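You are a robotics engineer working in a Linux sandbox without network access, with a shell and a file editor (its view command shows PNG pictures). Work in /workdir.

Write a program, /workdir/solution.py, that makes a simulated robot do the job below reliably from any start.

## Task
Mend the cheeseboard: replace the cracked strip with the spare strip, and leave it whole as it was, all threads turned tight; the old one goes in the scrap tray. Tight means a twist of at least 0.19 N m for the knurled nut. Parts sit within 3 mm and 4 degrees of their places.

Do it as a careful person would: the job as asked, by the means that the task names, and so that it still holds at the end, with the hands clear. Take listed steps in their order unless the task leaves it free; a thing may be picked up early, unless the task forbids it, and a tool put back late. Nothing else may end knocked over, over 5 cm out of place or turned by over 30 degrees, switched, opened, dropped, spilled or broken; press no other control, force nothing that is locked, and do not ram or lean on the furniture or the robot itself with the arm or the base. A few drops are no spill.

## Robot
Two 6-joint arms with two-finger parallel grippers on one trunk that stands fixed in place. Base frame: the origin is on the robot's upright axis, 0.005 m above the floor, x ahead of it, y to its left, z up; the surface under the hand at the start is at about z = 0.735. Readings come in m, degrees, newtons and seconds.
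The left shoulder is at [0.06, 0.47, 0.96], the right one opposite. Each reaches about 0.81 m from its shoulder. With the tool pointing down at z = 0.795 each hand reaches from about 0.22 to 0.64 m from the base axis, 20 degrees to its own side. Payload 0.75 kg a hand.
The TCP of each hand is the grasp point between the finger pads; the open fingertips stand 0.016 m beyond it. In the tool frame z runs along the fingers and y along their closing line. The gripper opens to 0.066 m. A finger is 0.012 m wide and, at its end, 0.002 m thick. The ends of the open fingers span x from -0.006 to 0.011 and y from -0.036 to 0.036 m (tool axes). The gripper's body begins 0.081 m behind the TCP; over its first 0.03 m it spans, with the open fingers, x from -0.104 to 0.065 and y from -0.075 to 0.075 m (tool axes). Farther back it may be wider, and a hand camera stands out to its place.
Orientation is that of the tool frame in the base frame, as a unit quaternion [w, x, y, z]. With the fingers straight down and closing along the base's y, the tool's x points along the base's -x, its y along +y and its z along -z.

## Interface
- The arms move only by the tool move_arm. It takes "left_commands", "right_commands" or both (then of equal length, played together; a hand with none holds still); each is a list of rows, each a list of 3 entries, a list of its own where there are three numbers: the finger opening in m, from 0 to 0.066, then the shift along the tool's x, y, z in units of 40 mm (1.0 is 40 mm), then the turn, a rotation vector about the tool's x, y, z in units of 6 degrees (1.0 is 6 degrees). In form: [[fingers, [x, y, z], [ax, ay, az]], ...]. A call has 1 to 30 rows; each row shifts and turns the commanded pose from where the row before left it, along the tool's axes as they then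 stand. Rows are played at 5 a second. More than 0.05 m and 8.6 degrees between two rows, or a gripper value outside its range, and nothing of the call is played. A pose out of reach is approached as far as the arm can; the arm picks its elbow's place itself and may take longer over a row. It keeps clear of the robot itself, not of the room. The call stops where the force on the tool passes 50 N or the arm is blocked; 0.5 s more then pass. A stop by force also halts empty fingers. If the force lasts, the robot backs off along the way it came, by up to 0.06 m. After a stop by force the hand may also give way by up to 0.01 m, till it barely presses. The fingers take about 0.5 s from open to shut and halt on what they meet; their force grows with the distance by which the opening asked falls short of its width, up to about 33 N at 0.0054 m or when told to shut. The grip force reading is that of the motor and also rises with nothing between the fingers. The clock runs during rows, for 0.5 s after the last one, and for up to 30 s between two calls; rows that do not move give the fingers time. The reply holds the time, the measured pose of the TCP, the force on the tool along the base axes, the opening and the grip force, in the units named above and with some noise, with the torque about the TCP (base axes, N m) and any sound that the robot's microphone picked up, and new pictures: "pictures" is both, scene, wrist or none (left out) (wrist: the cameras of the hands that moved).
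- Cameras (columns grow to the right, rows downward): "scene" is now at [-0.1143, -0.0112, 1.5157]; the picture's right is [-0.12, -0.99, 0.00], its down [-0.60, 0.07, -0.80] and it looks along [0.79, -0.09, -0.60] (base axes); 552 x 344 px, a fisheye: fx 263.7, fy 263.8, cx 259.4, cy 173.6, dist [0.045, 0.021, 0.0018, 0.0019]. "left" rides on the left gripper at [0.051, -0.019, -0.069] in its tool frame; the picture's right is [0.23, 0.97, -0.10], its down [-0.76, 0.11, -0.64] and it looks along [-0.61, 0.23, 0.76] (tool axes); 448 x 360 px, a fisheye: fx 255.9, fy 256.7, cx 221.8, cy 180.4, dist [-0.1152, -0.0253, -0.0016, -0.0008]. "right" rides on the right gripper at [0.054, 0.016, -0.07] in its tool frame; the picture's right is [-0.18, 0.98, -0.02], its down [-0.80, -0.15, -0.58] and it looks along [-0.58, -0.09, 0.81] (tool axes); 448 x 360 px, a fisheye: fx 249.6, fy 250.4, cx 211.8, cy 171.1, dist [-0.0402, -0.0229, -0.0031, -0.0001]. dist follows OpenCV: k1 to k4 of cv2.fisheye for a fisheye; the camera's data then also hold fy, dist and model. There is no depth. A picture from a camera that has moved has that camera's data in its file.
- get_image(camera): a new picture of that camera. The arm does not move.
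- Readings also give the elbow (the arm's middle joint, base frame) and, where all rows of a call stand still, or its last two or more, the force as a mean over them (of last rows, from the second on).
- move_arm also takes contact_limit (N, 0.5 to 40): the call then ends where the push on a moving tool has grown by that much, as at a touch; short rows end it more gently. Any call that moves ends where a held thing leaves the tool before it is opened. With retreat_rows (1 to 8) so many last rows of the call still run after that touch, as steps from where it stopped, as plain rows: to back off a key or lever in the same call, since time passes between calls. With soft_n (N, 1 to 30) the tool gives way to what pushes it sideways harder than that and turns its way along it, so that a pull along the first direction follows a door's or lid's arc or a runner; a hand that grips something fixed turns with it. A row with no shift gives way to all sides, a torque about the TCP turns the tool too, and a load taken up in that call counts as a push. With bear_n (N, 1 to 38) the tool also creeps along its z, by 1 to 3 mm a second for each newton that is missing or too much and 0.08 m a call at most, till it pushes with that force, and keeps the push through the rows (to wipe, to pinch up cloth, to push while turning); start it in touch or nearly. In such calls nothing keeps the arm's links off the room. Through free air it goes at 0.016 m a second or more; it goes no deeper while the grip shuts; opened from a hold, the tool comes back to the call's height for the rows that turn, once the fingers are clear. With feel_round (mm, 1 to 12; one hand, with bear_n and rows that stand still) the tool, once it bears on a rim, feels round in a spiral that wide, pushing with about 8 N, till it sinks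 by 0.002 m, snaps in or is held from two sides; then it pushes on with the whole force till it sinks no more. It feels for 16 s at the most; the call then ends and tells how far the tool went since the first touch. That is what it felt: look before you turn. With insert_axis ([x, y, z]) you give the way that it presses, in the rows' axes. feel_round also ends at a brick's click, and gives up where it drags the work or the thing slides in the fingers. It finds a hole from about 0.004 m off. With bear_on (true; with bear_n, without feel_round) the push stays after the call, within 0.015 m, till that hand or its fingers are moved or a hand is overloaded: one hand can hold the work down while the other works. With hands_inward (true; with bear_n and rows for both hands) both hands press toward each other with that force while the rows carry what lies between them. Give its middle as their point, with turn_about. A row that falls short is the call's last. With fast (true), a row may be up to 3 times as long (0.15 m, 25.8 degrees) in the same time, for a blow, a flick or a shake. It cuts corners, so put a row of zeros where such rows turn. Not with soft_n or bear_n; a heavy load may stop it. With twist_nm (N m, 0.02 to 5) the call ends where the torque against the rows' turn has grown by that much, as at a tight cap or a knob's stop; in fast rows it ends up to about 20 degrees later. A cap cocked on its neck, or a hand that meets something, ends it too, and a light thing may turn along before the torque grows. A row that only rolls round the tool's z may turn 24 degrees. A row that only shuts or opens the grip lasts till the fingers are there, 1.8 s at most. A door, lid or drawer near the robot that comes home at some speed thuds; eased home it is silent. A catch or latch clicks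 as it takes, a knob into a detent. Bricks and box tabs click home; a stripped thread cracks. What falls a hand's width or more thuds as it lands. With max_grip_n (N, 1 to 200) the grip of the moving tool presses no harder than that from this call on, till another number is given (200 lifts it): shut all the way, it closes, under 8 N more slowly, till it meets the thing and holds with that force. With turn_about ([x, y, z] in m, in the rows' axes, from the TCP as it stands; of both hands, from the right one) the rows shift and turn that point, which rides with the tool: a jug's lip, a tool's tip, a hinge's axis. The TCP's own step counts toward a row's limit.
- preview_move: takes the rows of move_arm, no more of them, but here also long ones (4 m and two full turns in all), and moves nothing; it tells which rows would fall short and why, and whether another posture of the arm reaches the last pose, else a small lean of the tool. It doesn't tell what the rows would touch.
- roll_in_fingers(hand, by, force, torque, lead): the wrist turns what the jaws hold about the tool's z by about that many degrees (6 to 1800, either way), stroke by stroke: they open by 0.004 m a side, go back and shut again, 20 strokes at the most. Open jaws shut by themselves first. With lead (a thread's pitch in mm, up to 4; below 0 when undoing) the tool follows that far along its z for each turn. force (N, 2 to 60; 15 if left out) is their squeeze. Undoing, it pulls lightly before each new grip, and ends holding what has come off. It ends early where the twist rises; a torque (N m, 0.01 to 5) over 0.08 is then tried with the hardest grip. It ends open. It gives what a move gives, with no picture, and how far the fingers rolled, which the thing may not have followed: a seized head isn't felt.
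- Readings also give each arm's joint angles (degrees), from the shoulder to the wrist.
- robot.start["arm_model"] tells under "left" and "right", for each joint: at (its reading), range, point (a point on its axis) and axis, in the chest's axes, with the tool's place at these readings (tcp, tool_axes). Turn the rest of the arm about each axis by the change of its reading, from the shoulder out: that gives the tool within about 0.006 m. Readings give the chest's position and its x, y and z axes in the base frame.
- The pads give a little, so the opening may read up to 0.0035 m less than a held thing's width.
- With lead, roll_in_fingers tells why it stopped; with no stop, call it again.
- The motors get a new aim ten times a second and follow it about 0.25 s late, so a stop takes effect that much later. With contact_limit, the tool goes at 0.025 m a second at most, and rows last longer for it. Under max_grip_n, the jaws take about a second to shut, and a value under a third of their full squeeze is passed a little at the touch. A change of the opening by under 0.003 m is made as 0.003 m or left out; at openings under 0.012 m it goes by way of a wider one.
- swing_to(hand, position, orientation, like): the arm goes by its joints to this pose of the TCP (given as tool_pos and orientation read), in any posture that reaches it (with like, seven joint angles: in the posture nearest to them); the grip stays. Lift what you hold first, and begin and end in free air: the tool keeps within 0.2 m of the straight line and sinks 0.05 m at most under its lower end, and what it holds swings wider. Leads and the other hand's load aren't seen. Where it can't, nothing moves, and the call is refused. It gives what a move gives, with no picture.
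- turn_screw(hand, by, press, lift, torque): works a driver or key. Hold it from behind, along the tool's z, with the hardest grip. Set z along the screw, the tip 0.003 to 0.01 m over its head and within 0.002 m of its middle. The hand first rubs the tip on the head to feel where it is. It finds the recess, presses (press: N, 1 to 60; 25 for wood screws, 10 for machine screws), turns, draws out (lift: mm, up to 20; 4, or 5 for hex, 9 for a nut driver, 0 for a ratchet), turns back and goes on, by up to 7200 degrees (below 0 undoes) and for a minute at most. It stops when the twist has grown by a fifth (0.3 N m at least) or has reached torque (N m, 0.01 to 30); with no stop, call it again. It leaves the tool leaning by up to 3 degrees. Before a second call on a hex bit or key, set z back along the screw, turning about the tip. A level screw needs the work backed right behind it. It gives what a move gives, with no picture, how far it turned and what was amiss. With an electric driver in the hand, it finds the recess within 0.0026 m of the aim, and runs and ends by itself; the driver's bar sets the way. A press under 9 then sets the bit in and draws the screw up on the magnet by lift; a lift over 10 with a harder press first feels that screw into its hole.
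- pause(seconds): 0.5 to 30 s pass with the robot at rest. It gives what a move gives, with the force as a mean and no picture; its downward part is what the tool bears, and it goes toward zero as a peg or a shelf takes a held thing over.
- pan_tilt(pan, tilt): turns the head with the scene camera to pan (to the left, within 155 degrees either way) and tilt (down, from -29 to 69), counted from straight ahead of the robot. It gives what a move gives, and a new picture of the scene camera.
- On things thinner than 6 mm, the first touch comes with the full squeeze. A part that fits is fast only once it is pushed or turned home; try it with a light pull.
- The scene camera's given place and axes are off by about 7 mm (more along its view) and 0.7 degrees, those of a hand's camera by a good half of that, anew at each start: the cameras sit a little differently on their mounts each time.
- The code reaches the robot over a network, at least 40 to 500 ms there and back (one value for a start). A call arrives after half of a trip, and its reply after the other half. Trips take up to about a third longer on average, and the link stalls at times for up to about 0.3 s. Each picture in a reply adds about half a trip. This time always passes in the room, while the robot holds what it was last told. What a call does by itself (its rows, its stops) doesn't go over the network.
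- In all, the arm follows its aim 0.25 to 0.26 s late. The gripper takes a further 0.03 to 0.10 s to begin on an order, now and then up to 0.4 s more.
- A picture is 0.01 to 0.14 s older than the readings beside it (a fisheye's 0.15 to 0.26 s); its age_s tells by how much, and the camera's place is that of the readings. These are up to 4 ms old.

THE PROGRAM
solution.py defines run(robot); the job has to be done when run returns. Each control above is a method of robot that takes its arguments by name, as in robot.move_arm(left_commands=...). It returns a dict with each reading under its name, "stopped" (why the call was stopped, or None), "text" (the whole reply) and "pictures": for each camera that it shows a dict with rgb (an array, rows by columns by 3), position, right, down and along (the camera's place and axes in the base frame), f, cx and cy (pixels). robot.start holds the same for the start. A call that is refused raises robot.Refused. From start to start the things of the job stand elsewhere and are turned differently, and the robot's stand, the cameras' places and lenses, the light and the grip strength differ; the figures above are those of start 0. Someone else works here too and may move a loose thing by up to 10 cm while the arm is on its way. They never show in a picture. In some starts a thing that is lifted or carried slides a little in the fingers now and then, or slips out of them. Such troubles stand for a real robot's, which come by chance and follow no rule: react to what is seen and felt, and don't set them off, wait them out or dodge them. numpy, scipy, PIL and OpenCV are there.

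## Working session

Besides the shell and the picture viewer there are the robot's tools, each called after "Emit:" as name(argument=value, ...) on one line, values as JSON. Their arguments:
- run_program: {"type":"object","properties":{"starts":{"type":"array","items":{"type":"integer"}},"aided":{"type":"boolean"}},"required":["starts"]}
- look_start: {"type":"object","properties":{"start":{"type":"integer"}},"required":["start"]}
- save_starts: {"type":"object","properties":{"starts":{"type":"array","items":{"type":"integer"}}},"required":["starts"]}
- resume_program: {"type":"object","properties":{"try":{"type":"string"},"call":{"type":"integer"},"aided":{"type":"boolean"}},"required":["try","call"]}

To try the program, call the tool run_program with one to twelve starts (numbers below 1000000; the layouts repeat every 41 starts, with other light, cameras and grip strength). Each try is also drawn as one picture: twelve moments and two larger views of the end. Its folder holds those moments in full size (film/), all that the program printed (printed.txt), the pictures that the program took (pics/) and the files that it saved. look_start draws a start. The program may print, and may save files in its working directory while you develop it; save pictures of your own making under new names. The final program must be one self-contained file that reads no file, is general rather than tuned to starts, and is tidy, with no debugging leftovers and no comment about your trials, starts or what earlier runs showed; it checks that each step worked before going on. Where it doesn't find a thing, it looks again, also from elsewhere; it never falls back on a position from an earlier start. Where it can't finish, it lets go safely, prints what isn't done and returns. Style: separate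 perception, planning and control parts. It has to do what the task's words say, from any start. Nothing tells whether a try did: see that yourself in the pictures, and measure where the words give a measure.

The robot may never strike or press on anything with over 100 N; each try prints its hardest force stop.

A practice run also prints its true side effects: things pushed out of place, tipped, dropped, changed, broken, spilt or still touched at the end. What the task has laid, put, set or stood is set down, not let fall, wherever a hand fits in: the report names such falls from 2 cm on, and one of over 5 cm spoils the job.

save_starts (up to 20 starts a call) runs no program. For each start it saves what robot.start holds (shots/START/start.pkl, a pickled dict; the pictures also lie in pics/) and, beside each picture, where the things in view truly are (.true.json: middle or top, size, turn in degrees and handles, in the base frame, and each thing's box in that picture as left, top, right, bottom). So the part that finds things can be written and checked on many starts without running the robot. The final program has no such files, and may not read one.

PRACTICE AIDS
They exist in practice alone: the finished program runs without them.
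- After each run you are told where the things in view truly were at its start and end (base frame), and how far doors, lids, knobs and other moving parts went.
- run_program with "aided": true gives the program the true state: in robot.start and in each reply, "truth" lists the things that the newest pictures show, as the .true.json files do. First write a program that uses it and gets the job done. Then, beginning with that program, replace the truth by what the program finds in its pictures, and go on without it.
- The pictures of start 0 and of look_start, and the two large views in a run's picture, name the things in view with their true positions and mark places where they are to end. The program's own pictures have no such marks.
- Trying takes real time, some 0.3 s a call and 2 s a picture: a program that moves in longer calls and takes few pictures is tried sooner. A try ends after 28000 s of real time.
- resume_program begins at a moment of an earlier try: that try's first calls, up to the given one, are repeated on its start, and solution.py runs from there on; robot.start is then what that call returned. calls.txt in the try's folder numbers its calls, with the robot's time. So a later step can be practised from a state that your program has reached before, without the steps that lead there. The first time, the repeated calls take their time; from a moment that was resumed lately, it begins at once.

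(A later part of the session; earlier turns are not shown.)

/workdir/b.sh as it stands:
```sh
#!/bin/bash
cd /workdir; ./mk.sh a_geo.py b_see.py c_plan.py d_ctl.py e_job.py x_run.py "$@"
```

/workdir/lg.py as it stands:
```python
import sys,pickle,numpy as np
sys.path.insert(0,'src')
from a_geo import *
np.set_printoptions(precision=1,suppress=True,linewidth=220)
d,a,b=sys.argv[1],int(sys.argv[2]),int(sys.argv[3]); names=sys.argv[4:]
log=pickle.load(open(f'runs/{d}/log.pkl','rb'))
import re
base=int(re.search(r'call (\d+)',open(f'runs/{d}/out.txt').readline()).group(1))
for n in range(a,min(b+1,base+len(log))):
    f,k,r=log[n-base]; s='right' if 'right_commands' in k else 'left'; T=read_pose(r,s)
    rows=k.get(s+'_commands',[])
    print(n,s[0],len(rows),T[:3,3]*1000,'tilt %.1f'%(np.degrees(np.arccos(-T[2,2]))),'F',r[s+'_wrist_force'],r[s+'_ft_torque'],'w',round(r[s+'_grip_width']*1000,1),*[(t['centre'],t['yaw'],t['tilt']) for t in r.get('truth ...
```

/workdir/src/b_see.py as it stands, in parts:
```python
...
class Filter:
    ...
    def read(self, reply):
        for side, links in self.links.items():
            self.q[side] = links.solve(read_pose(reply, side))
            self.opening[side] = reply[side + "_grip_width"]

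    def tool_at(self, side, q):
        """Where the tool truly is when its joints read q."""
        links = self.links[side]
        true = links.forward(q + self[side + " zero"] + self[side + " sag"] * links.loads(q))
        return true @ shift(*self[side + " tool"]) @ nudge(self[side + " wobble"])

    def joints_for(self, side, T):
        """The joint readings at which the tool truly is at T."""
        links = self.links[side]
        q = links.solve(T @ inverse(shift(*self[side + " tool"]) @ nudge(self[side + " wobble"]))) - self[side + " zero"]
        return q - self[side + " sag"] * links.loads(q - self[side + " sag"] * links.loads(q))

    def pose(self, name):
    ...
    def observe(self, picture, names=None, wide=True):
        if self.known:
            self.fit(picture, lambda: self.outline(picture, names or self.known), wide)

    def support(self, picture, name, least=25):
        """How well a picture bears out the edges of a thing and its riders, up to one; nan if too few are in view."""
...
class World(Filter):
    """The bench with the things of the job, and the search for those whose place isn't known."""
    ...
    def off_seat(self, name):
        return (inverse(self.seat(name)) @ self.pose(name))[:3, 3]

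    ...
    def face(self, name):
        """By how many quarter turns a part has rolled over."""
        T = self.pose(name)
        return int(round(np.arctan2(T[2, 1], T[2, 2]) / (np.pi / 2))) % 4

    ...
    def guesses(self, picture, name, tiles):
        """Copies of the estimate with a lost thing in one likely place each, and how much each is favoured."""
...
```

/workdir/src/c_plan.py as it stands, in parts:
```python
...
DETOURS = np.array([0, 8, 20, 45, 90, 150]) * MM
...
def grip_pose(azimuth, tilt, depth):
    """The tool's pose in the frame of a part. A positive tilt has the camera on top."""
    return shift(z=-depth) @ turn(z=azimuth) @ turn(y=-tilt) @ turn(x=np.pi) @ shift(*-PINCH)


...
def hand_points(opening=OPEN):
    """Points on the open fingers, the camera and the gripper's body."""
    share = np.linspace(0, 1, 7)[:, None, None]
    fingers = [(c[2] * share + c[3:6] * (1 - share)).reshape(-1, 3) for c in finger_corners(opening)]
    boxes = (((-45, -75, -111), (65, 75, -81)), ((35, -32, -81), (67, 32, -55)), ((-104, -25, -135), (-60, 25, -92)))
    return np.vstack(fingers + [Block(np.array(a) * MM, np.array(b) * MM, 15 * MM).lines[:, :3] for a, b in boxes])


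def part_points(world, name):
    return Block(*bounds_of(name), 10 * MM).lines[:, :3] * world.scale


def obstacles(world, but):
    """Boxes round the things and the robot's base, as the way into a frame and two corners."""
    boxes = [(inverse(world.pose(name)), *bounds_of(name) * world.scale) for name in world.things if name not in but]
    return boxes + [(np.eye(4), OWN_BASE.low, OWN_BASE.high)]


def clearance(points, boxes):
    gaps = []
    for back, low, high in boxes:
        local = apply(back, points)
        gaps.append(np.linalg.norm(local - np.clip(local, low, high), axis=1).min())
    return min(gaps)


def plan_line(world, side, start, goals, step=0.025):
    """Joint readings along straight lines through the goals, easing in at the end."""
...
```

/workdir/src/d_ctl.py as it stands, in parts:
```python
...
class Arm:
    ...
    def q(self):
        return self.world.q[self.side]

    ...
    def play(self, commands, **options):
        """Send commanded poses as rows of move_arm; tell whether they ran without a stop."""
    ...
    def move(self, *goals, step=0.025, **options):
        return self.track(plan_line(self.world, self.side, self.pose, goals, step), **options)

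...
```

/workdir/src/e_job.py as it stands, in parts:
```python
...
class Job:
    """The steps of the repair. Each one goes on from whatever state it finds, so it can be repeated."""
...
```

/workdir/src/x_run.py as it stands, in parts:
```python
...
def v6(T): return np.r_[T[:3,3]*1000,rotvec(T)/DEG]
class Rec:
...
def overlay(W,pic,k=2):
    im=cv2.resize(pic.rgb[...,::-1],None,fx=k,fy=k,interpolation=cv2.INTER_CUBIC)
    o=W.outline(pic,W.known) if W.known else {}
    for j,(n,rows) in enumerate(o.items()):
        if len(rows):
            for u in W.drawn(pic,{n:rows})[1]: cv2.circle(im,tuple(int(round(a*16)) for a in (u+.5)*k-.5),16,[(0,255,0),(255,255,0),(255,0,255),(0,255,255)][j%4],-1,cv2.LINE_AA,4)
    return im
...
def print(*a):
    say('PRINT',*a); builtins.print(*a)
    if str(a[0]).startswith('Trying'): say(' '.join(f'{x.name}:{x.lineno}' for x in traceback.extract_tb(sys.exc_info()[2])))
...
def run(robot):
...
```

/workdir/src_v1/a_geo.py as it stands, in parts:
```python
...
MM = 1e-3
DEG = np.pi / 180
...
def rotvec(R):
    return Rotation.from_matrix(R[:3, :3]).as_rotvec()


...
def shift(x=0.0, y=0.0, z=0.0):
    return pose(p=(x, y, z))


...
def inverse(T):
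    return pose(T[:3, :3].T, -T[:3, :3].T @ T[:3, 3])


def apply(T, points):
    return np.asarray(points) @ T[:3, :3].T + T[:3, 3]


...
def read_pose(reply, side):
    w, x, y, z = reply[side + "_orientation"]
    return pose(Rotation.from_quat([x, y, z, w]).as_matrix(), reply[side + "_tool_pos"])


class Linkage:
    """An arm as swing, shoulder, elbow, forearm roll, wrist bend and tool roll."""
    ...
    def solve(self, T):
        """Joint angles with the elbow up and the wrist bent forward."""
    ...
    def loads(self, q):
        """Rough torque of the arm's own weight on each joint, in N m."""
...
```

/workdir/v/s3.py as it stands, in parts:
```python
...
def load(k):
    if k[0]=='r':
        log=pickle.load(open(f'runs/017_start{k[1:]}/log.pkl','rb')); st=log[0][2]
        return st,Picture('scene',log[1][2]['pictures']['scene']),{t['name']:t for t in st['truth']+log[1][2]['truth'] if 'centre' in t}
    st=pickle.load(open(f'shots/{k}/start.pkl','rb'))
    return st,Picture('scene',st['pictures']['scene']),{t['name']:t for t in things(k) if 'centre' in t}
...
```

```bash
cd /workdir; python3 lg.py 023_start51 231 238; python3 lg.py 023_start9 145 149; python3 - <<'E'
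import pickle,sys,numpy as np,glob
sys.path.insert(0,'/workdir/src')
from a_geo import *
np.set_printoptions(precision=0,suppress=True,linewidth=200)
rows=[]
for d in sorted(glob.glob('/workdir/runs/02[1-3]*')):
    try: log=pickle.load(open(f'{d}/log.pkl','rb'))
    except Exception: continue
    L=Linkage(log[0][2],'left'); seen={}
    for n,(f,k,r) in enumerate(log):
        if 'left_commands' not in k or len(k['left_commands'])<2: continue
        T=read_pose(r,'left')
        if T[0,3]<.33 and T[2,3]<.83:
            key=tuple((T[:2,3]/.02).round()); out="robot's body" in r['text']
            if key not in seen or out or (not seen[key][-1] and T[2,3]<seen[key][2][2]/1000): seen[key]=(d[-11:],n,T[:3,3]*1000,L.solve(T)/DEG,T[:3,2]*100,T[:3,0]*100,out)
    rows+=seen.values()
for r in sorted(rows,key=lambda r:r[2][0]): print(*r)
E
```

```text
231 l 25 [238.2 417.6 840.8] tilt 13.9 F [0.8, 0.0, 3.9] [0.0, 0.2, -0.07] w 22.8
232 l 1 [238.3 418.  840.8] tilt 13.9 F [0.8, -1.2, 3.5] [0.03, 0.2, -0.09] w 22.8
233 l 10 [238.  417.8 820.8] tilt 12.8 F [0.1, -0.9, 3.4] [-0.03, 0.2, -0.08] w 22.8
234 l 11 [235.9 419.1 820.3] tilt 13.2 F [2.3, -1.3, 0.4] [-0.01, 0.18, -0.06] w 22.8
235 l 1 [235.9 419.1 820.3] tilt 13.2 F [1.6, -1.0, 1.4] [-0.04, 0.19, -0.06] w 22.8
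236 l 1 [235.3 419.2 820.5] tilt 13.2 F [3.4, -2.3, -4.2] [0.04, -0.17, 0.05] w 22.8
237 l 1 [235.  418.9 820.4] tilt 13.1 F [0.1, 0.8, -1.7] [0.01, -0.08, 0.03] w 39.9
238 l 10 [250.6 409.6 918.1] tilt 18.6 F [1.0, 0.7, -4.9] [0.0, -0.22, 0.06] w 39.9
145 l 1 [238.9 500.7 831. ] tilt 7.0 F [1.2, 0.5, 2.8] [0.01, 0.2, 0.02] w 24.8
146 l 10 [247.  503.9 784.3] tilt 7.6 F [1.7, 0.1, 3.5] [0.03, 0.18, 0.06] w 24.8
147 l 3 [247.  503.9 784.2] tilt 7.6 F [1.5, -0.3, 3.0] [0.04, 0.19, 0.04] w 24.8
148 l 1 [247.3 503.9 781.8] tilt 7.6 F [1.8, -0.8, 4.6] [0.01, 0.17, 0.05] w 24.8
149 l 1 [247.3 503.7 779.6] tilt 7.6 F [1.6, -0.3, 4.4] [0.04, 0.19, 0.05] w 24.8
023_start51 234 [236. 419. 820.] [ -2.   2. 144. -23.  35. -74.] [ -1. -23. -97.] [  2. -97.  23.] True
023_start76 313 [238. 403. 814.] [-11.   4. 143. -18.  32. -82.] [ -1. -17. -99.] [ -5. -98.  17.] True
023_start76 297 [242. 420. 801.] [ -4.   8. 144. -23.  30. -72.] [ -1. -19. -98.] [ -4. -98.  19.] True
022_start76 161 [247. 392. 791.] [-13.  12. 143. -26.  24. -76.] [  2. -19. -98.] [ -5. -98.  19.] False
/023_start9 147 [247. 504. 784.] [   2.   14.  143.   18.   25. -119.] [ -2.  13. -99.] [ 25. -96. -13.] True
023_start76 204 [ 248. -125.  777.] [ -72.   75.   28.   -1.   67. -160.] [  4. -18. -98.] [ -3. -98.  18.] False
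022_start76 197 [ 250. -125.  777.] [ -72.   75.   28.   -1.   66. -161.] [  4. -18. -98.] [ -2. -98.  18.] False
023_start63 204 [268. 120. 786.] [ -55.   36.  103.  -15.   34. -130.] [ -3. -20. -98.] [ -5. -98.  20.] False
023_start54 413 [269. 310. 774.] [ -30.   22.  133.  -30.   21. -101.] [  1. -20. -98.] [ 15. -97.  20.] False
023_start54 335 [272. 306. 772.] [-44.  29. 121.  13.  41.  27.] [ -2.  22. -97.] [-15.  96.  22.] False
/023_start9 186 [272. 356. 783.] [-21.  17. 139. -27.  19. -96.] [  6. -18. -98.] [ 17. -97.  19.] False
023_start51 253 [279.  39. 787.] [ -60.   44.   89.  -12.   34. -143.] [  2. -27. -96.] [  3. -96.  27.] False
023_start52 291 [283. 430. 785.] [  1.  18. 137. -28.  27. -69.] [  1. -21. -98.] [  7. -97.  21.] False
023_start52 294 [283. 430. 799.] [  1.  14. 137. -25.  30. -72.] [  2. -21. -98.] [  7. -97.  22.] False
022_start76 139 [283. 543. 764.] [  18.   23.  135.    2.   21. -149.] [   1.    1. -100.] [ 97. -26.   1.] False
023_start76 140 [285. 540. 766.] [ 17.  23. 134.   1.  23.   1.] [  -0.    0. -100.] [-96. -27.  -0.] False
023_start56 236 [290. 440. 776.] [  4.  22. 134. -26.  30. -63.] [ -4. -22. -97.] [  0. -97.  22.] False
023_start56 235 [290. 438. 778.] [  3.  21. 134. -26.  30. -63.] [ -3. -22. -97.] [  0. -97.  22.] False
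023_start51 217 [300. 325. 801.] [-24.  19. 129. -22.  29. -95.] [  1. -20. -98.] [  1. -98.  20.] False
023_start56 175 [301. 120. 784.] [ -52.   38.   99.  -14.   35. -130.] [ -1. -21. -98.] [ -1. -98.  21.] False
/023_start9 67 [304. 516. 774.] [  11.   22.  132.   -1.   25. -118.] [   1.   -0. -100.] [ 64. -77.   1.] False
/022_start5 231 [306.  45. 771.] [ -58.   48.   82.   -6.   40. -135.] [  4. -18. -98.] [-16. -97.  17.] False
/022_start4 255 [308.  36. 778.] [ -58.   49.   79.   -9.   43. -144.] [ -0. -19. -98.] [  3. -98.  19.] False
023_start68 242 [308. 474. 779.] [  9.  22. 132. -22.  28. -64.] [  2. -17. -98.] [  3. -98.  17.] False
023_start68 176 [309.  26. 784.] [ -59.   48.   79.   -5.   40. -149.] [  6. -22. -97.] [  4. -97.  22.] False
023_start60 238 [311.  23. 788.] [ -60.   49.   76.   -3.   44. -145.] [  6. -18. -98.] [ -4. -98.  18.] False
023_start52 218 [312.  84. 790.] [ -54.   42.   90.  -12.   38. -139.] [ -0. -21. -98.] [  8. -97.  21.] False
/022_start5 334 [312. 302. 768.] [-28.  28. 124. -22.  24. -87.] [  0. -18. -98.] [-18. -97.  18.] False
023_start54 353 [314.  36. 781.] [ -57.   49.   79.   -8.   43. -149.] [  1. -20. -98.] [ 13. -97.  20.] False
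/022_start5 319 [315. 399. 768.] [ -8.  26. 129. -24.  26. -66.] [ -1. -18. -98.] [-17. -97.  18.] False
023_start76 184 [318. 396. 770.] [ -8.  25. 129. -25.  26. -74.] [ -0. -19. -98.] [ -4. -98.  19.] False
023_start51 195 [323. 482. 775.] [  -9.   21.  140.   79.   16. -125.] [ 30.  23. -93.] [-71. -60. -37.] False
023_start52 200 [323. 360. 786.] [-14.  23. 127. -26.  29. -86.] [  1. -22. -98.] [  8. -97.  22.] False
023_start63 186 [326. 332. 780.] [-18.  27. 123. -27.  31. -81.] [ -4. -23. -97.] [ -6. -97.  24.] False
023_start54 442 [328. 333. 796.] [-19.  23. 124. -23.  31. -98.] [ -0. -21. -98.] [ 14. -97.  21.] False
023_start76 74 [329. 544. 766.] [  14.   27.  126.    3.   27. -105.] [   1.    2. -100.] [ 46. -89.  -2.] False
022_start76 78 [329. 546. 764.] [  15.   27.  126.    4.   26. -106.] [   1.    3. -100.] [ 47. -88.  -2.] False
023_start68 379 [329. 614. 790.] [ 27.  25. 121.   3.  33.  -7.] [   1.    4. -100.] [-84. -54.  -3.] False
```

```bash
cd /workdir; cat replay.py; cat mock.py; cat mockall.sh
```

```text
"""re-run the job on logged replies (same code) to get the event list"""
import sys,os; sys.path.insert(0,'src')
import x_run,pickle
d=sys.argv[1]; log=pickle.load(open(f'runs/{d}/log.pkl','rb'))
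class R:
    class Refused(Exception): pass
    start=log[0][2]; i=0
    def __getattr__(s,n):
        def f(**k):
            s.i+=1; assert log[s.i][0]==n and set(k)==set(log[s.i][1]),s.i
            return log[s.i][2]
        return f
os.makedirs(f'v/rp_{d}',exist_ok=True); os.chdir(f'v/rp_{d}'); x_run.run(R()); os.system(f'cp events.pkl ../../runs/{d}/; cd ..; rm -r rp_{d}')
"""kinematic dry run: reach and planning on all layouts"""
import sys; sys.path.insert(0,'src')
import x_run
from x_run import *
from truth import things
class Fake:
    Refused=Exception
    def __init__(s,k):
        s.start=pickle.load(open(f'shots/{k}/start.pkl','rb')); T=things(k)
        names={t['name']:t for t in T if 'centre' in t}
        if 'repair parts board' not in names:
            sp=names['spare strip']; y=sp['yaw']*DEG; sc=sp['size'][0]/.22
            T.append(dict(name='repair parts board',centre=[sp['centre'][0]+.09*sc*np.sin(y),sp['centre'][1]-.09*sc*np.cos(y),0],yaw=sp['yaw']))
        if 'board cradle' not in names:
            r=names['rod strip']; T.append(dict(name='board cradle',centre=r['centre'],yaw=r['yaw'],foot_top_z=[r['foot_top_z'][0]-.014]))
        s.start['truth']=T; s.T={a:read_pose(s.start,a) for a in('left','right')}; s.r=dict(s.start); s.r['text']=''
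    def move_arm(s,**k):
        for a in s.T:
            for f,d,w in k.get(a+'_commands',[]):
                s.T[a]=s.T[a]@pose(rot(np.array(w)*6*DEG),np.array(d)*.04); s.r['clock']+=.2
                s.r[a+'_grip_width']=max(f,.0225)
            x,y,z,w=Rotation.from_matrix(s.T[a][:3,:3]).as_quat(); s.r[a+'_orientation']=[w,x,y,z]; s.r[a+'_tool_pos']=s.T[a][:3,:3+1][:,3].copy()
        s.r['clock']+=.8
        return s.r
def truth_find(J):
    W=J.world; tr={t['name']:t for t in J.robot.start['truth'] if 'centre' in t}
    W.assume('scale',[tr['handle strip']['size'][0]/.22],[.01]); W.assume('bench',[tr['board cradle']['foot_top_z'][0]],[.003])
    for n in W.LOOSE: t=tr[TN[n]]; W.lay(n,np.array(t['centre']),t['yaw']*DEG,0,spread())
    J.unplaced=set()
Arm.lead=lambda s,q,w:np.zeros(6)
Hand.look=lambda s,*a,**k:None
def off(s,name):
    p=s.pose; s.move(shift(z=.014)@p); t=sys._getframe(1).f_code.co_name=='unscrew'
    if not t: s.move(p)
    return t
Fitter.comes_off=off
def sd(s,st):
    s.grip_nut(st,st.last); s.sweep(st,st.first,twist_nm=1); s.draw_tight(st); s.world.put_on_rods(st.name); s.grip(OPEN); s.lift(.025); INFO.append(f'[{st.tilt/DEG:.0f},{st.span/DEG:.0f}]'); return 1.
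Fitter.screw_down=sd
Hand.lower=lambda s,gap:s.move(shift(z=-gap)@s.pose)
import c_plan,e_job
e_job.print=lambda *a:None
_r=c_plan.roomiest
def rr(world,name,options,ground,enough):
    rest,grips=_r(world,name,options,ground,enough)
    c=clearance(apply(rest,np.vstack([part_points(world,name)]+[apply(g,hand_points()) for g in grips.values()])),obstacles(world,(name,ground)))
    e=f'{name[:2]}({rest[0,3]:.2f},{rest[1,3]:.2f}){c*1000:.0f}'
    if (len(options)>100 or c<.01) and e not in INFO: INFO.append(e)
    return rest,grips
c_plan.roomiest=rr
if __name__=='__main__':
  for k in map(int,sys.argv[1:]):
    INFO=[]; R=Rec(Fake(k)); J=Job(R); t=time.time(); truth_find(J); f=truth_find; a=''
    try:
        J.use(J.left).rest()
        for n in J.world.LOOSE: J.seek(J.right if n=='tray' else J.left,n); INFO.append(str(len(list(plan_views(J.world,'right' if n=='tray' else 'left',J.world.middle(n))))))
        g=fitting_grip(J.world,'spare'); INFO.append('t%.0f %s'%(np.arccos(-g[2,2])/DEG,(apply(inverse(g),np.array([-ROD_X,0,ROD_TOP-.124])*J.world.scale)[::2]/MM).round()))
        for i,(f,*a) in enumerate(J.steps()): f(*a)
        J.withdraw(); res='ok'
    except Trouble as e: res=f'FAIL {f.__name__} {a} {e} '+' '.join(f'{x.name}:{x.lineno}' for x in traceback.extract_tb(e.__traceback__)[2:])
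    print(k,res,round(R._r.r['clock']),R.n,f'{time.time()-t:.0f}s',*INFO); sys.stdout.flush()
export OMP_NUM_THREADS=1; python3 mock.py $(seq 0 19) > v/m1.txt 2>&1 & python3 mock.py $(seq 20 39) > v/m2.txt 2>&1; wait; cat v/m1.txt v/m2.txt > v/m.txt; grep -c ' ok ' v/m.txt; grep -v ' ok ' v/m.txt
```

```bash
cd /workdir; cat > v/d78.py <<'E'
import sys,os; sys.path.insert(0,'/workdir/src')
import x_run,pickle,e_job,c_plan
from x_run import *
d='023_start78'; log=pickle.load(open(f'/workdir/runs/{d}/log.pkl','rb'))
class R:
    class Refused(Exception): pass
    start=log[0][2]; i=0
    def __getattr__(s,n):
        def f(**k):
            s.i+=1; assert log[s.i][0]==n and set(k)==set(log[s.i][1]),s.i
            return log[s.i][2]
        return f
pw=e_job.plan_way
def plan_way(world,side,goal,held):
    try: return pw(world,side,goal,held)
    except Trouble:
        import builtins; P=builtins.print
        start=world.pose(side)
        P('q',world.q[side]/DEG,'goal',world.joints_for(side,goal)/DEG,v6(start),v6(goal))
        pickle.dump((world,goal,held),open('/workdir/v/d78.pkl','wb'))
        points=np.vstack([hand_points(), apply(inverse(start) @ world.pose(held), part_points(world, held))]); boxes=obstacles(world,(held,))
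        for z in DETOURS:
            up=shift(z=z)@start; over=shift(z=up[2,3]-goal[2,3])@goal
            try:
                tools=[world.tool_at(side,q) for q in plan_line(world,side,up,[over])]
                P(z,np.array([clearance(apply(T,points),boxes) for T in tools])/MM)
            except Trouble as e: P(z,e,world.joints_for(side,up)/DEG)
        os._exit(0)
e_job.plan_way=plan_way
os.makedirs('/workdir/v/tmp',exist_ok=True); os.chdir('/workdir/v/tmp'); x_run.run(R())
E
OMP_NUM_THREADS=1 python3 -u v/d78.py
```

```text
q [-62.66  68.4    9.87  37.66  92.73 -71.97] goal [ -23.5    19.41  130.04   64.03   47.07 -135.33] [444.9  -19.59 978.08 -14.36 140.14   5.84] [361.56 474.27 837.22 -68.24 125.87  24.81]
0.0 the left arm cannot follow a path [-62.66  68.4    9.87  37.66  92.73 -71.97]
0.008 the left arm cannot follow a path [-62.66  72.6   -0.08  37.8   97.28 -68.44]
0.02 the left arm cannot follow a path [-62.66  71.53  -0.08  37.86  98.12 -67.77]
0.045 the left arm cannot follow a path [-62.66  69.33  -0.09  38.01  99.86 -66.4 ]
0.09 the left arm cannot follow a path [-62.66  65.53  -0.09  38.37 102.85 -64.02]
0.15 the left arm cannot follow a path [-62.66  60.8   -0.09  39.   106.54 -60.98]
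```

```bash
cd /workdir; grep -n "STOP.*held thing left" runs/*/out.txt | cut -c1-90; for d in 022_start9 022_start76 022_start5 022_start4; do n=$(grep "STOP.*held thing left" runs/$d/out.txt | awk '{print $2}'); [ -n "$n" ] && { echo $d $n; python3 lg.py $d $((n-3)) $n; grep -B3 -A6 "STOP $n" runs/$d/out.txt | cut -c1-170; }; done
```

```text
runs/017_start5/out.txt:18:   STOP 76 stopped in row 18 (left hand): the held thing left t
runs/022_start4/out.txt:64:   STOP 202 stopped in row 9 (left hand): the held thing left t
runs/022_start5/out.txt:207:   STOP 325 stopped in row 8 (left hand): the held thing left 
runs/023_start9/out.txt:63:   STOP 199 stopped in row 11 (left hand): the held thing left 
022_start5 325
322 l 1 [313.1 401.8 768.2] tilt 9.7 F [0.2, 0.9, 2.9] [0.07, 0.08, -0.02] w 21.7
323 l 4 [312.9 403.3 782.8] tilt 9.5 F [-0.2, -0.1, -6.4] [0.02, -0.18, 0.05] w 21.7
324 l 1 [312.9 403.3 782.8] tilt 9.5 F [-0.4, -0.7, -6.6] [0.02, -0.22, 0.07] w 21.7
325 l 21 [318.2 265.6 878.3] tilt 9.3 F [-2.2, 1.4, -1.3] [-0.09, -0.15, 0.01] w 0.0
321 t 759 lookl 0.1s  maple:0.69 handle:0.74 
324 t 763 lookl 0.3s  maple:0.68 handle:0.79 | hold [  4.57   0.04 -13.39  -0.61 -11.91   0.76]
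      truth maple d[-4. -5. -0.] tilt1 yaw-94.0
   STOP 325 stopped in row 8 (left hand): the held thing left the tool; the commanded pose is now the measured one
   TEXT 325 ['stopped in row 8 (left hand): the held thing left the tool; the commanded pose is now the measured one']
PRINT Trying again, as the maple slipped out.
attempt:1731 fit_strip:1692 enter_rods:1399 approach:1274 travel:1262 expect:1257 check_grip:1254
   find left maple True moved [-2.6  37.82  9.01] yaw -95 face 0 support 0.77 scale 1.011
329 t 771 lookl 10.5s maple cradle:0.59 mat:0.43 maple:0.77 handle:0.72 far nu:0.80 
      truth spare d[-8. -9. -1.] tilt0 yaw-94.0
022_start4 202
199 l 1 [ 417.9   25.7 1005.3] tilt 11.6 F [-11.8, 13.1, -7.3] [-0.11, -0.17, 0.02] w 22.0
200 l 21 [423.4 291.9 852.7] tilt 14.0 F [2.1, -0.6, 1.7] [0.11, 0.22, -0.06] w 22.0
201 l 1 [423.4 291.9 852.2] tilt 14.0 F [2.0, 0.1, 1.9] [0.08, 0.19, -0.11] w 22.0
202 l 9 [423.  291.1 807.5] tilt 12.9 F [-0.9, -0.2, 3.0] [-0.03, -0.1, 0.05] w 0.0
      truth handle d[-1. -2. -2.] tilt1 yaw-90.0
201 t 538 lookl 0.5s  mat:0.74 spare:0.82 handle:0.80 far nu:0.64 | hold [  3.92   0.22  -9.46  -0.37 -11.78   0.03]
      truth handle d[ 1. -0. -1.] tilt2 yaw-90.0
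   STOP 202 stopped in row 9 (left hand): the held thing left the tool; the commanded pose is now the measured one
   TEXT 202 ['stopped in row 9 (left hand): the held thing left the tool; the commanded pose is now the measured one']
PRINT Trying again, as the handle slipped out.
attempt:1731 set_aside:1642 park:1629 set_down:1350 expect:1257 check_grip:1254
   find left handle True moved [ 0.09 -0.97  0.35] yaw -90 face 0 support 0.71 scale 1.025
207 t 549 lookl 11.4s handle cradle:0.65 mat:0.72 spare:0.78 handle:0.71 near n:0.77 far nu:0.77 
209 t 563 lookl 0.2s handle mat:0.72 spare:0.85 handle:0.79 near n:0.83 far nu:0.77 
```

```bash
cd /workdir; grep "=== step\|PRINT" runs/023_start54/out.txt; sed -n 160,198p runs/023_start54/out.txt | grep -v TEXT | cut -c1-190
```

```text
=== step 0 survey cradle call 0 t 0.00
=== step 1 set_aside near nut call 20 t 87.50
=== step 2 set_aside far nut call 84 t 256.20
=== step 3 set_aside handle call 302 t 763.40
=== step 4 set_aside maple call 320 t 804.40
=== step 5 scrap cracked call 340 t 851.80
=== step 6 fit_strip spare call 377 t 938.10
=== step 7 fit_strip maple call 408 t 1004.10
=== step 8 fit_strip handle call 436 t 1061.30
=== step 9 fit_nut near nut call 485 t 1153.00
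PRINT The near nut is tight, at 0.59 N m.
=== step 10 fit_nut far nut call 577 t 1405.20
PRINT The far nut is tight, at 0.48 N m.
=== step 11 inspect cracked call 738 t 1835.70
PRINT end 747
      truth handle d[ 0.  0. -2.] tilt0 yaw-84.0
457 aim [-0.29  1.36 -0.9  -0.99  1.29 -0.65] | F [10.3, -9.6, 3.1] [0.16, 0.18, 0.0] w 22.70
459 t 1108 lookl 0.4s  cradle:0.80 handle:0.71 | hold [  6.28   0.09 -11.1   -0.22 -11.9    0.02]
      truth handle d[ 0.  0. -2.] tilt0 yaw-84.0
459 aim [-0.81  0.4   0.04 -0.02  0.48  0.63] | F [11.4, -10.2, 3.4] [0.1, 0.19, 0.0] w 22.70
461 t 1112 lookl 0.5s  cradle:0.87 handle:0.73 | hold [  6.4    0.08 -11.14  -0.21 -11.86   0.  ]
      truth handle d[ 0. -0. -3.] tilt1 yaw-84.0
461 depths [3.06 1.9 ] | F [10.0, -8.6, 2.9] [0.15, 0.15, -0.02] w 22.70
464 t 1117 lookl 0.5s  cradle:0.79 handle:0.70 | hold [  6.29   0.11 -11.    -0.17 -12.02   0.05]
      truth handle d[-0. -0. -2.] tilt0 yaw-84.0
464 aim [ 1.07 -0.05  0.81  0.15 -0.14  0.  ] | F [11.4, -9.5, 3.2] [0.12, 0.16, 0.0] w 22.70
466 t 1121 lookl 0.4s  cradle:0.79 handle:0.70 | hold [  6.25   0.13 -10.88  -0.19 -12.11   0.08]
      truth handle d[ 0.  0. -2.] tilt0 yaw-84.0
466 aim [0.42 0.56 0.56 0.47 0.57 0.15] | F [11.0, -10.3, 2.3] [0.14, 0.19, -0.03] w 22.70
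468 t 1125 lookl 0.5s  cradle:0.79 handle:0.69 | hold [  6.34   0.12 -11.04  -0.21 -12.04   0.06]
      truth handle d[-0.  0. -3.] tilt0 yaw-84.0
468 aim [-0.19 -0.53  0.7   0.32 -0.48  1.11] | F [10.9, -9.4, 2.0] [0.14, 0.2, -0.02] w 22.70
470 t 1128 lookl 0.5s  cradle:0.79 handle:0.68 | hold [  6.3    0.16 -10.87  -0.14 -12.13   0.08]
      truth handle d[-0. -0. -3.] tilt1 yaw-84.0
470 depths [7.04 7.08] | F [10.5, -9.2, 1.7] [0.11, 0.19, -0.01] w 22.70
   STOP 471 stopped in row 6 (left hand): the force on the tool changed by as much as was asked; the commanded pose now lies on the row's line, as far along as the tool got
472 t 1133 lookl 0.4s  cradle:0.80 handle:0.70 | hold [  6.26   0.16 -10.87  -0.09 -12.17   0.07]
      truth handle d[ 0. -0. -3.] tilt0 yaw-84.0
472 down [-1.83 -0.55 34.9 ] | F [-4.0, 3.8, -4.4] [-0.18, -0.14, -0.04] w 22.70
   STOP 474 stopped in row 4 (left hand): the force on the tool changed by as much as was asked; the commanded pose now lies on the row's line, as far along as the tool got
475 t 1138 lookl 0.4s  cradle:0.80 handle:0.75 | hold [  6.12   0.17 -10.95  -0.09 -12.01   0.09]
      truth handle d[-1. -1. -2.] tilt0 yaw-84.0
475 down [-0.6  -0.53 20.38] | F [-5.5, 3.2, -2.8] [-0.17, -0.15, 0.03] w 22.70
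   STOP 477 stopped in row 5 (left hand): the force on the tool changed by as much as was asked; the commanded pose now lies on the row's line, as far along as the tool got
478 t 1143 lookl 0.5s  cradle:0.61 handle:0.58 far nu:0.25 | hold [  6.01   0.19 -10.85  -0.03 -12.78   0.21]
      truth handle d[-0. -1. -3.] tilt0 yaw-83.0
478 down [ 1.12 -0.84 -1.06] | F [3.1, -1.8, 5.9] [-0.06, 0.14, -0.06] w 22.70
485 t 1153 lookl 0.1s  cradle:0.62 mat:0.58 near n:0.50 far nu:0.29 
=== step 9 fit_nut near nut call 485 t 1153.00
487 t 1163 lookl 0.2s ('near nut',) mat:0.75 near n:0.80 far nu:0.81 
489 t 1166 lookl 0.1s ('near nut',) near n:0.69 
```

```bash
cd /workdir; for d in 77 52; do grep -B5 -A6 "not seen in its place" runs/023_start$d/out.txt | cut -c1-200; echo; done; ls shots | tr '\n' ' '
```

```text
294 t 697 lookl 0.2s  mat:0.66 maple:0.73 handle:0.86 
297 t 701 lookl 0.5s  maple:0.76 handle:0.85 | hold [  5.07  -0.07 -13.85  -0.38 -12.13  -0.04]
      truth maple d[-5.  1.  2.] tilt1 yaw-93.0
299 t 707 lookl 0.6s ('cradle',) tray:0.73 cracke:0.58 maple:0.64 | hold [  5.07  -0.07 -13.85  -0.38 -12.13  -0.04]
      truth maple d[-3.  1.  0.] tilt2 yaw-92.0
PRINT Trying again, as the cradle is not seen in its place.
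attempt:1764 fit_strip:1724 enter_rods:1434 approach:1322 look:1295 g:1869 take_in:1839 take_in:952
   find left cradle True moved [-0.31 -1.42 -0.01] yaw -93 face 0 support 0.74 scale 0.987
305 t 721 lookl 0.4s  maple:0.76 handle:0.87 | hold [  5.56  -0.03 -13.54  -0.79 -12.17   0.07]
      truth maple d[-5.  1.  1.] tilt1 yaw-94.0
312 t 731 lookl 0.1s  mat:0.67 maple:0.87 handle:0.89 
314 t 734 lookl 0.2s ('maple',) mat:0.70 maple:0.89 handle:0.87 

276 t 689 lookl 0.1s  tray:0.73 cradle:0.56 mat:0.58 cracke:0.61 maple:0.63 handle:0.56 far nu:0.26 
=== step 7 fit_strip maple call 276 t 689.00
278 t 695 lookl 0.2s ('maple',) mat:0.65 maple:0.88 handle:0.87 far nu:0.83 
280 t 698 lookl 0.4s ('maple',) mat:0.61 handle:0.85 far nu:0.76 
      truth maple d[ 41. -73.  -1.] tilt0 yaw-88.0
PRINT Trying again, as the maple is not seen in its place.
attempt:1764 fit_strip:1723 fetch:1718 pick_up:1355 approach:1322 look:1295 g:1869 take_in:1839 take_in:952
   find left maple True moved [-39.9   71.61   0.78] yaw -88 face 0 support 0.85 scale 1.033
287 t 715 lookl 0.1s ('maple',) mat:0.58 maple:0.91 handle:0.85 
289 t 717 lookl 0.1s ('maple',) maple:0.86 handle:0.78 
292 t 723 lookl 0.1s  maple:0.80 
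295 t 726 lookl 0.4s  maple:0.79 | hold [  5.23  -0.13 -14.02  -0.44 -11.71   0.05]

0 1 10 11 12 13 14 15 16 17 18 19 2 20 21 22 23 24 25 26 27 28 29 3 30 31 32 33 34 35 36 37 38 39 4 5 6 7 8 9 
```

```bash
cd /workdir; cp -r src src_v2; cat > src/x_e9.py <<'E'
from x_run import *
def run(robot):
    import builtins; P=builtins.print
    R=CUR[0]=Rec(robot); J=Job(R); L=J.left; W=J.world
    def show(t):
        T=read_pose(R.log[-1][2],'left'); P(t,'cmd-meas',(L.command-T)[:3,3]*1000,rotvec(L.command@inverse(T))/DEG,'cmd',v6(L.command))
    def prev():
        r=robot.preview_move(left_commands=[[.04,[0,0,0],[0,0,0]]]); P({k:v for k,v in r.items() if k!='pictures'})
    G=shift(.4,.25,1.05)@grip_pose(-90*DEG,12*DEG,0)
    L.move(G); show('moved'); prev()
    L.move(shift(z=-.03)@G,step=.004,contact_limit=.5); P(R.log[-1][2]['stopped']); show('limit'); prev()
    L.move(G); show('moved')
    x,y,z,w=Rotation.from_matrix(L.command[:3,:3]).as_quat()
    r=R.swing_to(hand='left',position=L.command[:3,3].tolist(),orientation=[w,x,y,z],like=R.log[-1][2]['left_joint angles']); P(r['text']); show('swing')
    W.read(r); L.play([L.command]); show('still')
    L.move(shift(z=-.03)@G,learn=0); L.move(G,learn=0); show('moved')
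    r=robot.preview_move(left_commands=[[.04,[0,0,-20],[0,0,0]]]); P(r['text'])
E
./b.sh x_e9.py
```

```text
(no output)
```

Emit:
run_program(starts=[1], aided=true)

```text
start 1: the program ran to its end; ended at 11 s after 10 calls; force stops 0; side effects: none; picture: runs/024_start1/film.png
truly, at the start (base frame, m): rod strip middle [0.4, 0.103, 0.836], turned -83.0 degrees; padauk board strip middle [0.4, 0.103, 0.78], turned -83.0 degrees; maple board strip middle [0.4, 0.103, 0.799], turned -83.0 degrees; spare strip middle [0.421, 0.403, 0.759], turned -83.0 degrees; maple board strip middle [0.4, 0.103, 0.862], turned -83.0 degrees; handle strip middle [0.4, 0.103, 0.895], turned -83.0 degrees; knurled nut middle [0.392, 0.174, 0.923], turned -83.0 degrees; knurled nut middle [0.409, 0.032, 0.923], turned -83.0 degrees; cracked strip middle [0.4, 0.103, 0.831], turned -83.0 degrees; scrap tray top [0.498, -0.176, 0.736], turned -93.0 degrees; board cradle middle [0.4, 0.103, 0.748], turned -83.0 degrees; repair parts board middle [0.336, 0.393, 0.739], turned -83.0 degrees; scrap tray middle [0.498, -0.176, 0.751], turned -93.0 degrees; leaflet middle [0.684, 0.176, 0.864], turned -89.0 degrees
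truly, at the end (base frame, m): rod strip middle [0.4, 0.103, 0.836], turned -83.0 degrees; padauk board strip middle [0.4, 0.103, 0.78], turned -83.0 degrees; maple board strip middle [0.4, 0.103, 0.799], turned -83.0 degrees; spare strip middle [0.421, 0.403, 0.759], turned -83.0 degrees; maple board strip middle [0.4, 0.103, 0.862], turned -83.0 degrees; handle strip middle [0.4, 0.103, 0.895], turned -83.0 degrees; knurled nut middle [0.392, 0.174, 0.923], turned -83.0 degrees; knurled nut middle [0.409, 0.032, 0.923], turned -83.0 degrees; cracked strip middle [0.4, 0.103, 0.831], turned -83.0 degrees; scrap tray top [0.498, -0.176, 0.736], turned -93.0 degrees; board cradle middle [0.4, 0.103, 0.748], turned -83.0 degrees; repair parts board middle [0.336, 0.393, 0.739], turned -83.0 degrees; leaflet middle [0.684, 0.176, 0.864], turned -89.0 degrees; scrap tray middle [0.498, -0.176, 0.751], turned -93.0 degrees
 -83.0, 'tilt': 0, 'foot_top_z': [0.874, 0.916]}, {'name': 'knurled nut', 'centre': [0.392, 0.174, 0.923], 'size': [0.024, 0.024, 0.014], 'yaw': -83.0, 'tilt': 0, 'foot_top_z': [0.916, 0.93]}, {'name': 'knurled nut', 'centre': [0.409, 0.032, 0.923], 'size': [0.024, 0.024, 0.014], 'yaw': -83.0, 'tilt': 0, 'foot_top_z': [0.916, 0.93]}, {'name': 'cracked strip', 'centre': [0.4, 0.103, 0.831], 'size': [0.209, 0.021, 0.038], 'yaw': -83.0, 'tilt': 0, 'foot_top_z': [0.812, 0.85]}, {'name': 'scrap tray', 'top': [0.498, -0.176, 0.736], 'size': [0.247, 0.105], 'yaw': -93.0}, {'name': 'board cradle', 'centre': [0.4, 0.103, 0.748], 'size': [0.247, 0.11, 0.032], 'yaw': -83.0, 'tilt': 0, 'foot_top_z': [0.732, 0.764]}, {'name': 'repair parts board', 'centre': [0.336, 0.393, 0.739], 'size': [0.266, 0.266, 0.014], 'yaw': -83.0, 'tilt': 0, 'foot_top_z': [0.732, 0.746]},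 {'name': 'leaflet', 'centre': [0.684, 0.176, 0.864], 'size': [0.42, 0.193, 0.265], 'yaw': -89.0, 'tilt': 0, 'foot_top_z': [0.732, 0.997]}, {'name': 'scrap tray', 'centre': [0.498, -0.176, 0.751], 'size': [0.257, 0.114, 0.038], 'yaw': -93.0, 'tilt': 0, 'foot_top_z': [0.732, 0.77]}]}
moved cmd-meas [ 1.45 -0.7  -0.9 ] [0.67 0.7  0.18] cmd [ 401.45  255.3  1060.7   121.07 -121.22   11.84]
clock: 7.5
left_tool_pos: [0.4002, 0.2566, 1.0555]
left_orientation: [-0.074, -0.703, 0.705, -0.065]
left_wrist_force: [-5.7, 3.9, -3.9]
left_ft_torque: [-0.14, -0.19, 0.05]
left_grip_width: 0.066
left_grip_force: 0.1
left_joint angles: [26.9, 4.8, 0.0, 85.6, 10.5, 85.1, 116.2]
left_elbow: [0.1347, 0.432, 1.254]
right_tool_pos: [0.286, -0.0455, 1.0585]
right_orientation: [-0.004, -0.001, 1.0, -0.01]
right_wrist_force: [1.4, 2.9, 1.9]
right_ft_torque: [-0.14, 0.04, -0.04]
right_grip_width: 0.066
right_grip_force: 0.1
right_joint angles: [62.0, 27.5, 0.0, 51.1, 0.0, 102.7, 61.9]
right_elbow: [0.15, -0.301, 1.1988]
chest position: [0.0, -0.0001, 0.9599]
chest axes: [[1.0, 0.0, 0.0], [0.0, 1.0, 0.0], [0.0, 0.0, 1.0]]
head pan, tilt: [3.0, 32.8]
swing cmd-meas [ 1.25 -1.3   5.2 ] [-0.16 -0.45  0.14] cmd [ 401.45  255.3  1060.7   121.07 -121.22   11.84]
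still cmd-meas [ 1.25 -1.3   5.5 ] [-0.08 -0.53  0.14] cmd [ 401.45  255.3  1060.7   121.07 -121.22   11.84]
moved cmd-meas [-1.49  1.39 17.66] [-1.09 -2.13  0.24] cmd [ 398.61  258.09 1076.36  121.4  -120.85   14.47]
left hand would fall short: row 1 (row 1: joint 5 at its end (1 is at the shoulder); short by 0.63 m and 0.0 degrees; no clear posture reaches the last pose from here)
```

```bash
cd /workdir; cut -c1-420 runs/024_start1/printed.txt | head -8
```

```text
moved cmd-meas [-2.1   1.54  6.51] [-0.37 -1.1   0.2 ] cmd [ 398.2   257.94 1072.91  121.3  -120.78   14.84]
{'stopped': None, 'text': 'every row is in reach', 'every row is in reach': '', 'truth': [{'name': 'rod strip', 'centre': [0.4, 0.103, 0.836], 'size': [0.209, 0.021, 0.181], 'yaw': -83.0, 'tilt': 0, 'foot_top_z': [0.745, 0.926]}, {'name': 'padauk board strip', 'centre': [0.4, 0.103, 0.78], 'size': [0.209, 0.021, 0.013], 'yaw': -83.0, 'tilt': 0, 'foot_top_z': [0.774, 0.787]}, {'name': 'maple board strip', 'centre': [0
stopped in row 2 (left hand): the force on the tool changed by as much as was asked; the commanded pose now lies on the row's line, as far along as the tool got
limit cmd-meas [0. 0. 0.] [-0. -0.  0.] cmd [ 400.7   256.9  1064.3   121.08 -120.73   13.41]
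{'stopped': None, 'text': 'every row is in reach', 'every row is in reach': '', 'truth': [{'name': 'rod strip', 'centre': [0.4, 0.103, 0.836], 'size': [0.209, 0.021, 0.181], 'yaw': -83.0, 'tilt': 0, 'foot_top_z': [0.745, 0.926]}, {'name': 'padauk board strip', 'centre': [0.4, 0.103, 0.78], 'size': [0.209, 0.021, 0.013], 'yaw': -83.0, 'tilt': 0, 'foot_top_z': [0.774, 0.787]}, {'name': 'maple board strip', 'centre': [0
moved cmd-meas [ 1.45 -0.7  -0.9 ] [0.67 0.7  0.18] cmd [ 401.45  255.3  1060.7   121.07 -121.22   11.84]
clock: 7.5
left_tool_pos: [0.4002, 0.2566, 1.0555]
```

```bash
cd /workdir; cat v/ev.py v/evs.sh; cat > v/d9.py <<'E'
import sys,os; sys.path.insert(0,'/workdir/src')
import x_run,pickle,e_job,c_plan,builtins
from x_run import *
P=builtins.print
d='023_start9'; log=pickle.load(open(f'/workdir/runs/{d}/log.pkl','rb'))
class R:
    class Refused(Exception): pass
    start=log[0][2]; i=0
    def __getattr__(s,n):
        def f(**k):
            s.i+=1; assert log[s.i][0]==n and set(k)==set(log[s.i][1]),s.i
            return log[s.i][2]
        return f
f0=World.find
def find(W,p,name,tiles):
    if name=='cracked':
        pickle.dump((W,p,tiles),open('/workdir/v/d9.pkl','wb'))
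        ims=[]
        for t,fav in W.guesses(p,name,tiles):
            t.observe(p,[name]); P(fav,t.support(p,name),t.off_seat(name)/MM,t.face(name)); ims.append(overlay(t,p,1))
        cv2.imwrite('/workdir/v/a.png',np.hstack(ims[:3])); os._exit(0)
    return f0(W,p,name,tiles)
World.find=find
os.chdir('/workdir/v/tmp'); x_run.run(R())
E
OMP_NUM_THREADS=1 python3 -u v/d9.py; python3 - <<'E'
import pickle,glob,numpy as np,sys
sys.path.insert(0,'/workdir/src')
np.set_printoptions(precision=2,suppress=True)
for d in sorted(glob.glob('/workdir/runs/023*')):
    c=pickle.load(open(d+'/checks.pkl','rb'))
    o=np.array([pickle.loads(v)[1]['arms'][0]['offset'] for v in c.values()]); print(d[-8:],np.degrees(o.min(0)),np.degrees(o.max(0)))
E
```

```text
"""replay the World events of a run with the current perception code: RUN LAST [-o a,b,c overlays]"""
import sys,os; sys.path.insert(0,'src'); sys.path.insert(0,'.')
import x_run
from x_run import *
import builtins
def replay(d,last=9999,hook=None,first_print=0):
    log=pickle.load(open(f'runs/{d}/log.pkl','rb')); ev=pickle.load(open(f'runs/{d}/events.pkl','rb'))
    W=World(log[0][2]); cal=set()
    class R: start=log[0][2]
    CUR[0]=R; os.makedirs(f'v/{d}',exist_ok=True); os.chdir(f'v/{d}')
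    tr={t['name']:t for _,_,r in log[:40][::-1] for t in r.get('truth') or [] if 'centre' in t}
    S=tr['handle strip']['size'][0]/.22 if tr else 0; Z=tr['scrap tray']['foot_top_z'][0] if tr else 0
    for n,op,a in ev:
        if n>last: break
        r=log[n][2]; W.read(r); R.log=log[:n+1]; R.n=n
        tr.update({t['name']:t for t in r.get('truth') or [] if 'centre' in t})
        if op=='spot': W.spot(Picture('scene',r['pictures']['scene']))
        elif op in('take_in','search'):
            c,held,tgs=a; tgs=[tgs] if isinstance(tgs,str) else tgs; tg=tgs[0] if tgs else None; p=Picture(c,r['pictures'][c])
            if c not in cal: W.fit_fingers(p); cal.add(c)
            if hook: hook(n,W,p,held,tg)
            if tg:
                P=W.middle(tg); a0=apply(inverse(W.pose(c)),P); J=W.twists(tg)-W.twists(c); J=J[:3]+np.cross(J[3:].T,P).T; sd=np.sqrt(np.diag(J@W.cov@J.T))
            try:
                if tg=='mat' and 'spare' in W.lost: continue
                W.search(p,tg) if tg in W.lost else W.take_in(p,held,tgs)
                if tg=='spare' and 'mat' in W.lost and d<'023': W.search(p,'mat')
            except Trouble as e: say('TROUBLE',e)
            if tg:
                inn=W.pose(c)[:3,:3]@(apply(inverse(W.pose(c)),W.middle(tg))-a0)
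                say('        inn',(inn/MM).round(1),'sd',(sd/MM).round(1),'s %.3f(%.3f) z %.1f'%(W.scale-S,np.sqrt(W.cov[0,0]),(W['bench'][0]-Z)/MM),*[f"{k[:2]}{((W.middle(k)-tr[TN[k]]['centre'])[:2]/MM).round()}" for k in ('tray','cradle','mat') if TN[k] in tr],(W[c+' zero']/DEG).round(1))
        elif op=='lay': k=a[0]; W.lay(k,W.middle(k),heading(W.pose(k)),W.face(k),spread(1,.5,.2,.7))
        elif op=='lose': W.lose(a[0]); W.fallen.add(a[0])
        elif op=='put_on_rods': W.put_on_rods(a[0],0 if a[1] is None else a[1]+W.off_seat(a[0])[2])
        elif op=='take_over': Hand(R,W,a[1]).take_over(a[0])
    os.chdir('../..'); return W
if __name__=='__main__':
    replay(sys.argv[1],int(sys.argv[2])); open(f'v/{sys.argv[1]}/out.txt','w').write('\n'.join(OUT)+'\n')
#!/bin/bash
# evs.sh run:last ...
export OMP_NUM_THREADS=1; cd /workdir
printf '%s\n' "$@" | tr ':' ' ' | xargs -P2 -L1 python3 v/ev.py
for a in "$@"; do echo == $a; grep -v truth v/${a%%:*}/out.txt | grep -B1 ' inn\|TROUB' | grep -v '^--' | sed 's/| hold.*//' | awk '/^        inn/{print;next}{printf "%s",$0}' | sed 's/  */ /g; s/ t [0-9]* look/ /' | cut -c1-${W:-165}; done
Trying again, as the cracked slipped out.
1.0 0.4891959082684344 [-0.22  0.17 -0.  ] 0
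1.0 0.539810933784678 [  16.1   -56.38 -116.96] 1
0.9832795 0.26620798135964885 [   2.38   63.26 -113.35] 1
0.9961405 0.5414318249818244 [  16.11  -56.35 -116.84] 1
0.9758249 0.5391631091579483 [  16.17  -56.35 -117.05] 1
0.9534461 0.26311423559586733 [   3.4    63.44 -113.4 ] 1
0.9 nan [  1.06   1.21 -71.85] 0
_start41 [-0.1  -0.46  0.    0.   -0.54 -0.79] [0.15 0.   0.58 1.36 0.1  0.06]
_start51 [ -3.09  -0.1    0.    -4.72 -11.37  -5.27] [ 0.14  6.32 10.63  4.93  0.07  4.97]
_start52 [-0.22 -0.27 -0.23 -0.55 -0.65 -0.96] [0.33 0.36 0.77 1.17 0.25 0.98]
_start54 [-1.32 -0.09 -0.15 -0.87 -1.67 -2.16] [0.38 1.25 1.58 1.35 1.26 1.5 ]
_start56 [-0.33 -0.79 -0.24 -0.1  -0.37 -1.17] [0.23 0.3  0.5  1.61 0.47 1.41]
_start60 [-0.63  0.   -0.11 -1.44 -1.3  -1.3 ] [0.22 0.81 1.08 1.24 0.74 2.16]
_start63 [-0.15  0.   -0.24 -0.24 -0.44 -1.51] [0.24 0.57 0.41 1.76 0.08 1.12]
_start68 [-0.19 -0.58  0.   -0.47 -0.83 -0.67] [0.2  0.33 0.72 0.65 0.   1.27]
_start76 [ 0.   -0.48 -0.22 -0.49 -0.73 -0.56] [0.71 0.49 1.17 1.18 0.16 0.37]
_start77 [-0.29 -0.21 -1.55 -0.66 -0.69 -1.49] [0.38 0.95 0.54 1.68 0.87 1.34]
_start78 [-0.05  0.   -0.11 -0.15 -0.22 -0.43] [0.   0.18 0.   0.85 0.   0.19]
3_start9 [-0.03 -0.25  0.   -4.22 -3.69 -0.84] [0.89 2.21 1.77 1.17 0.   4.59]
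```

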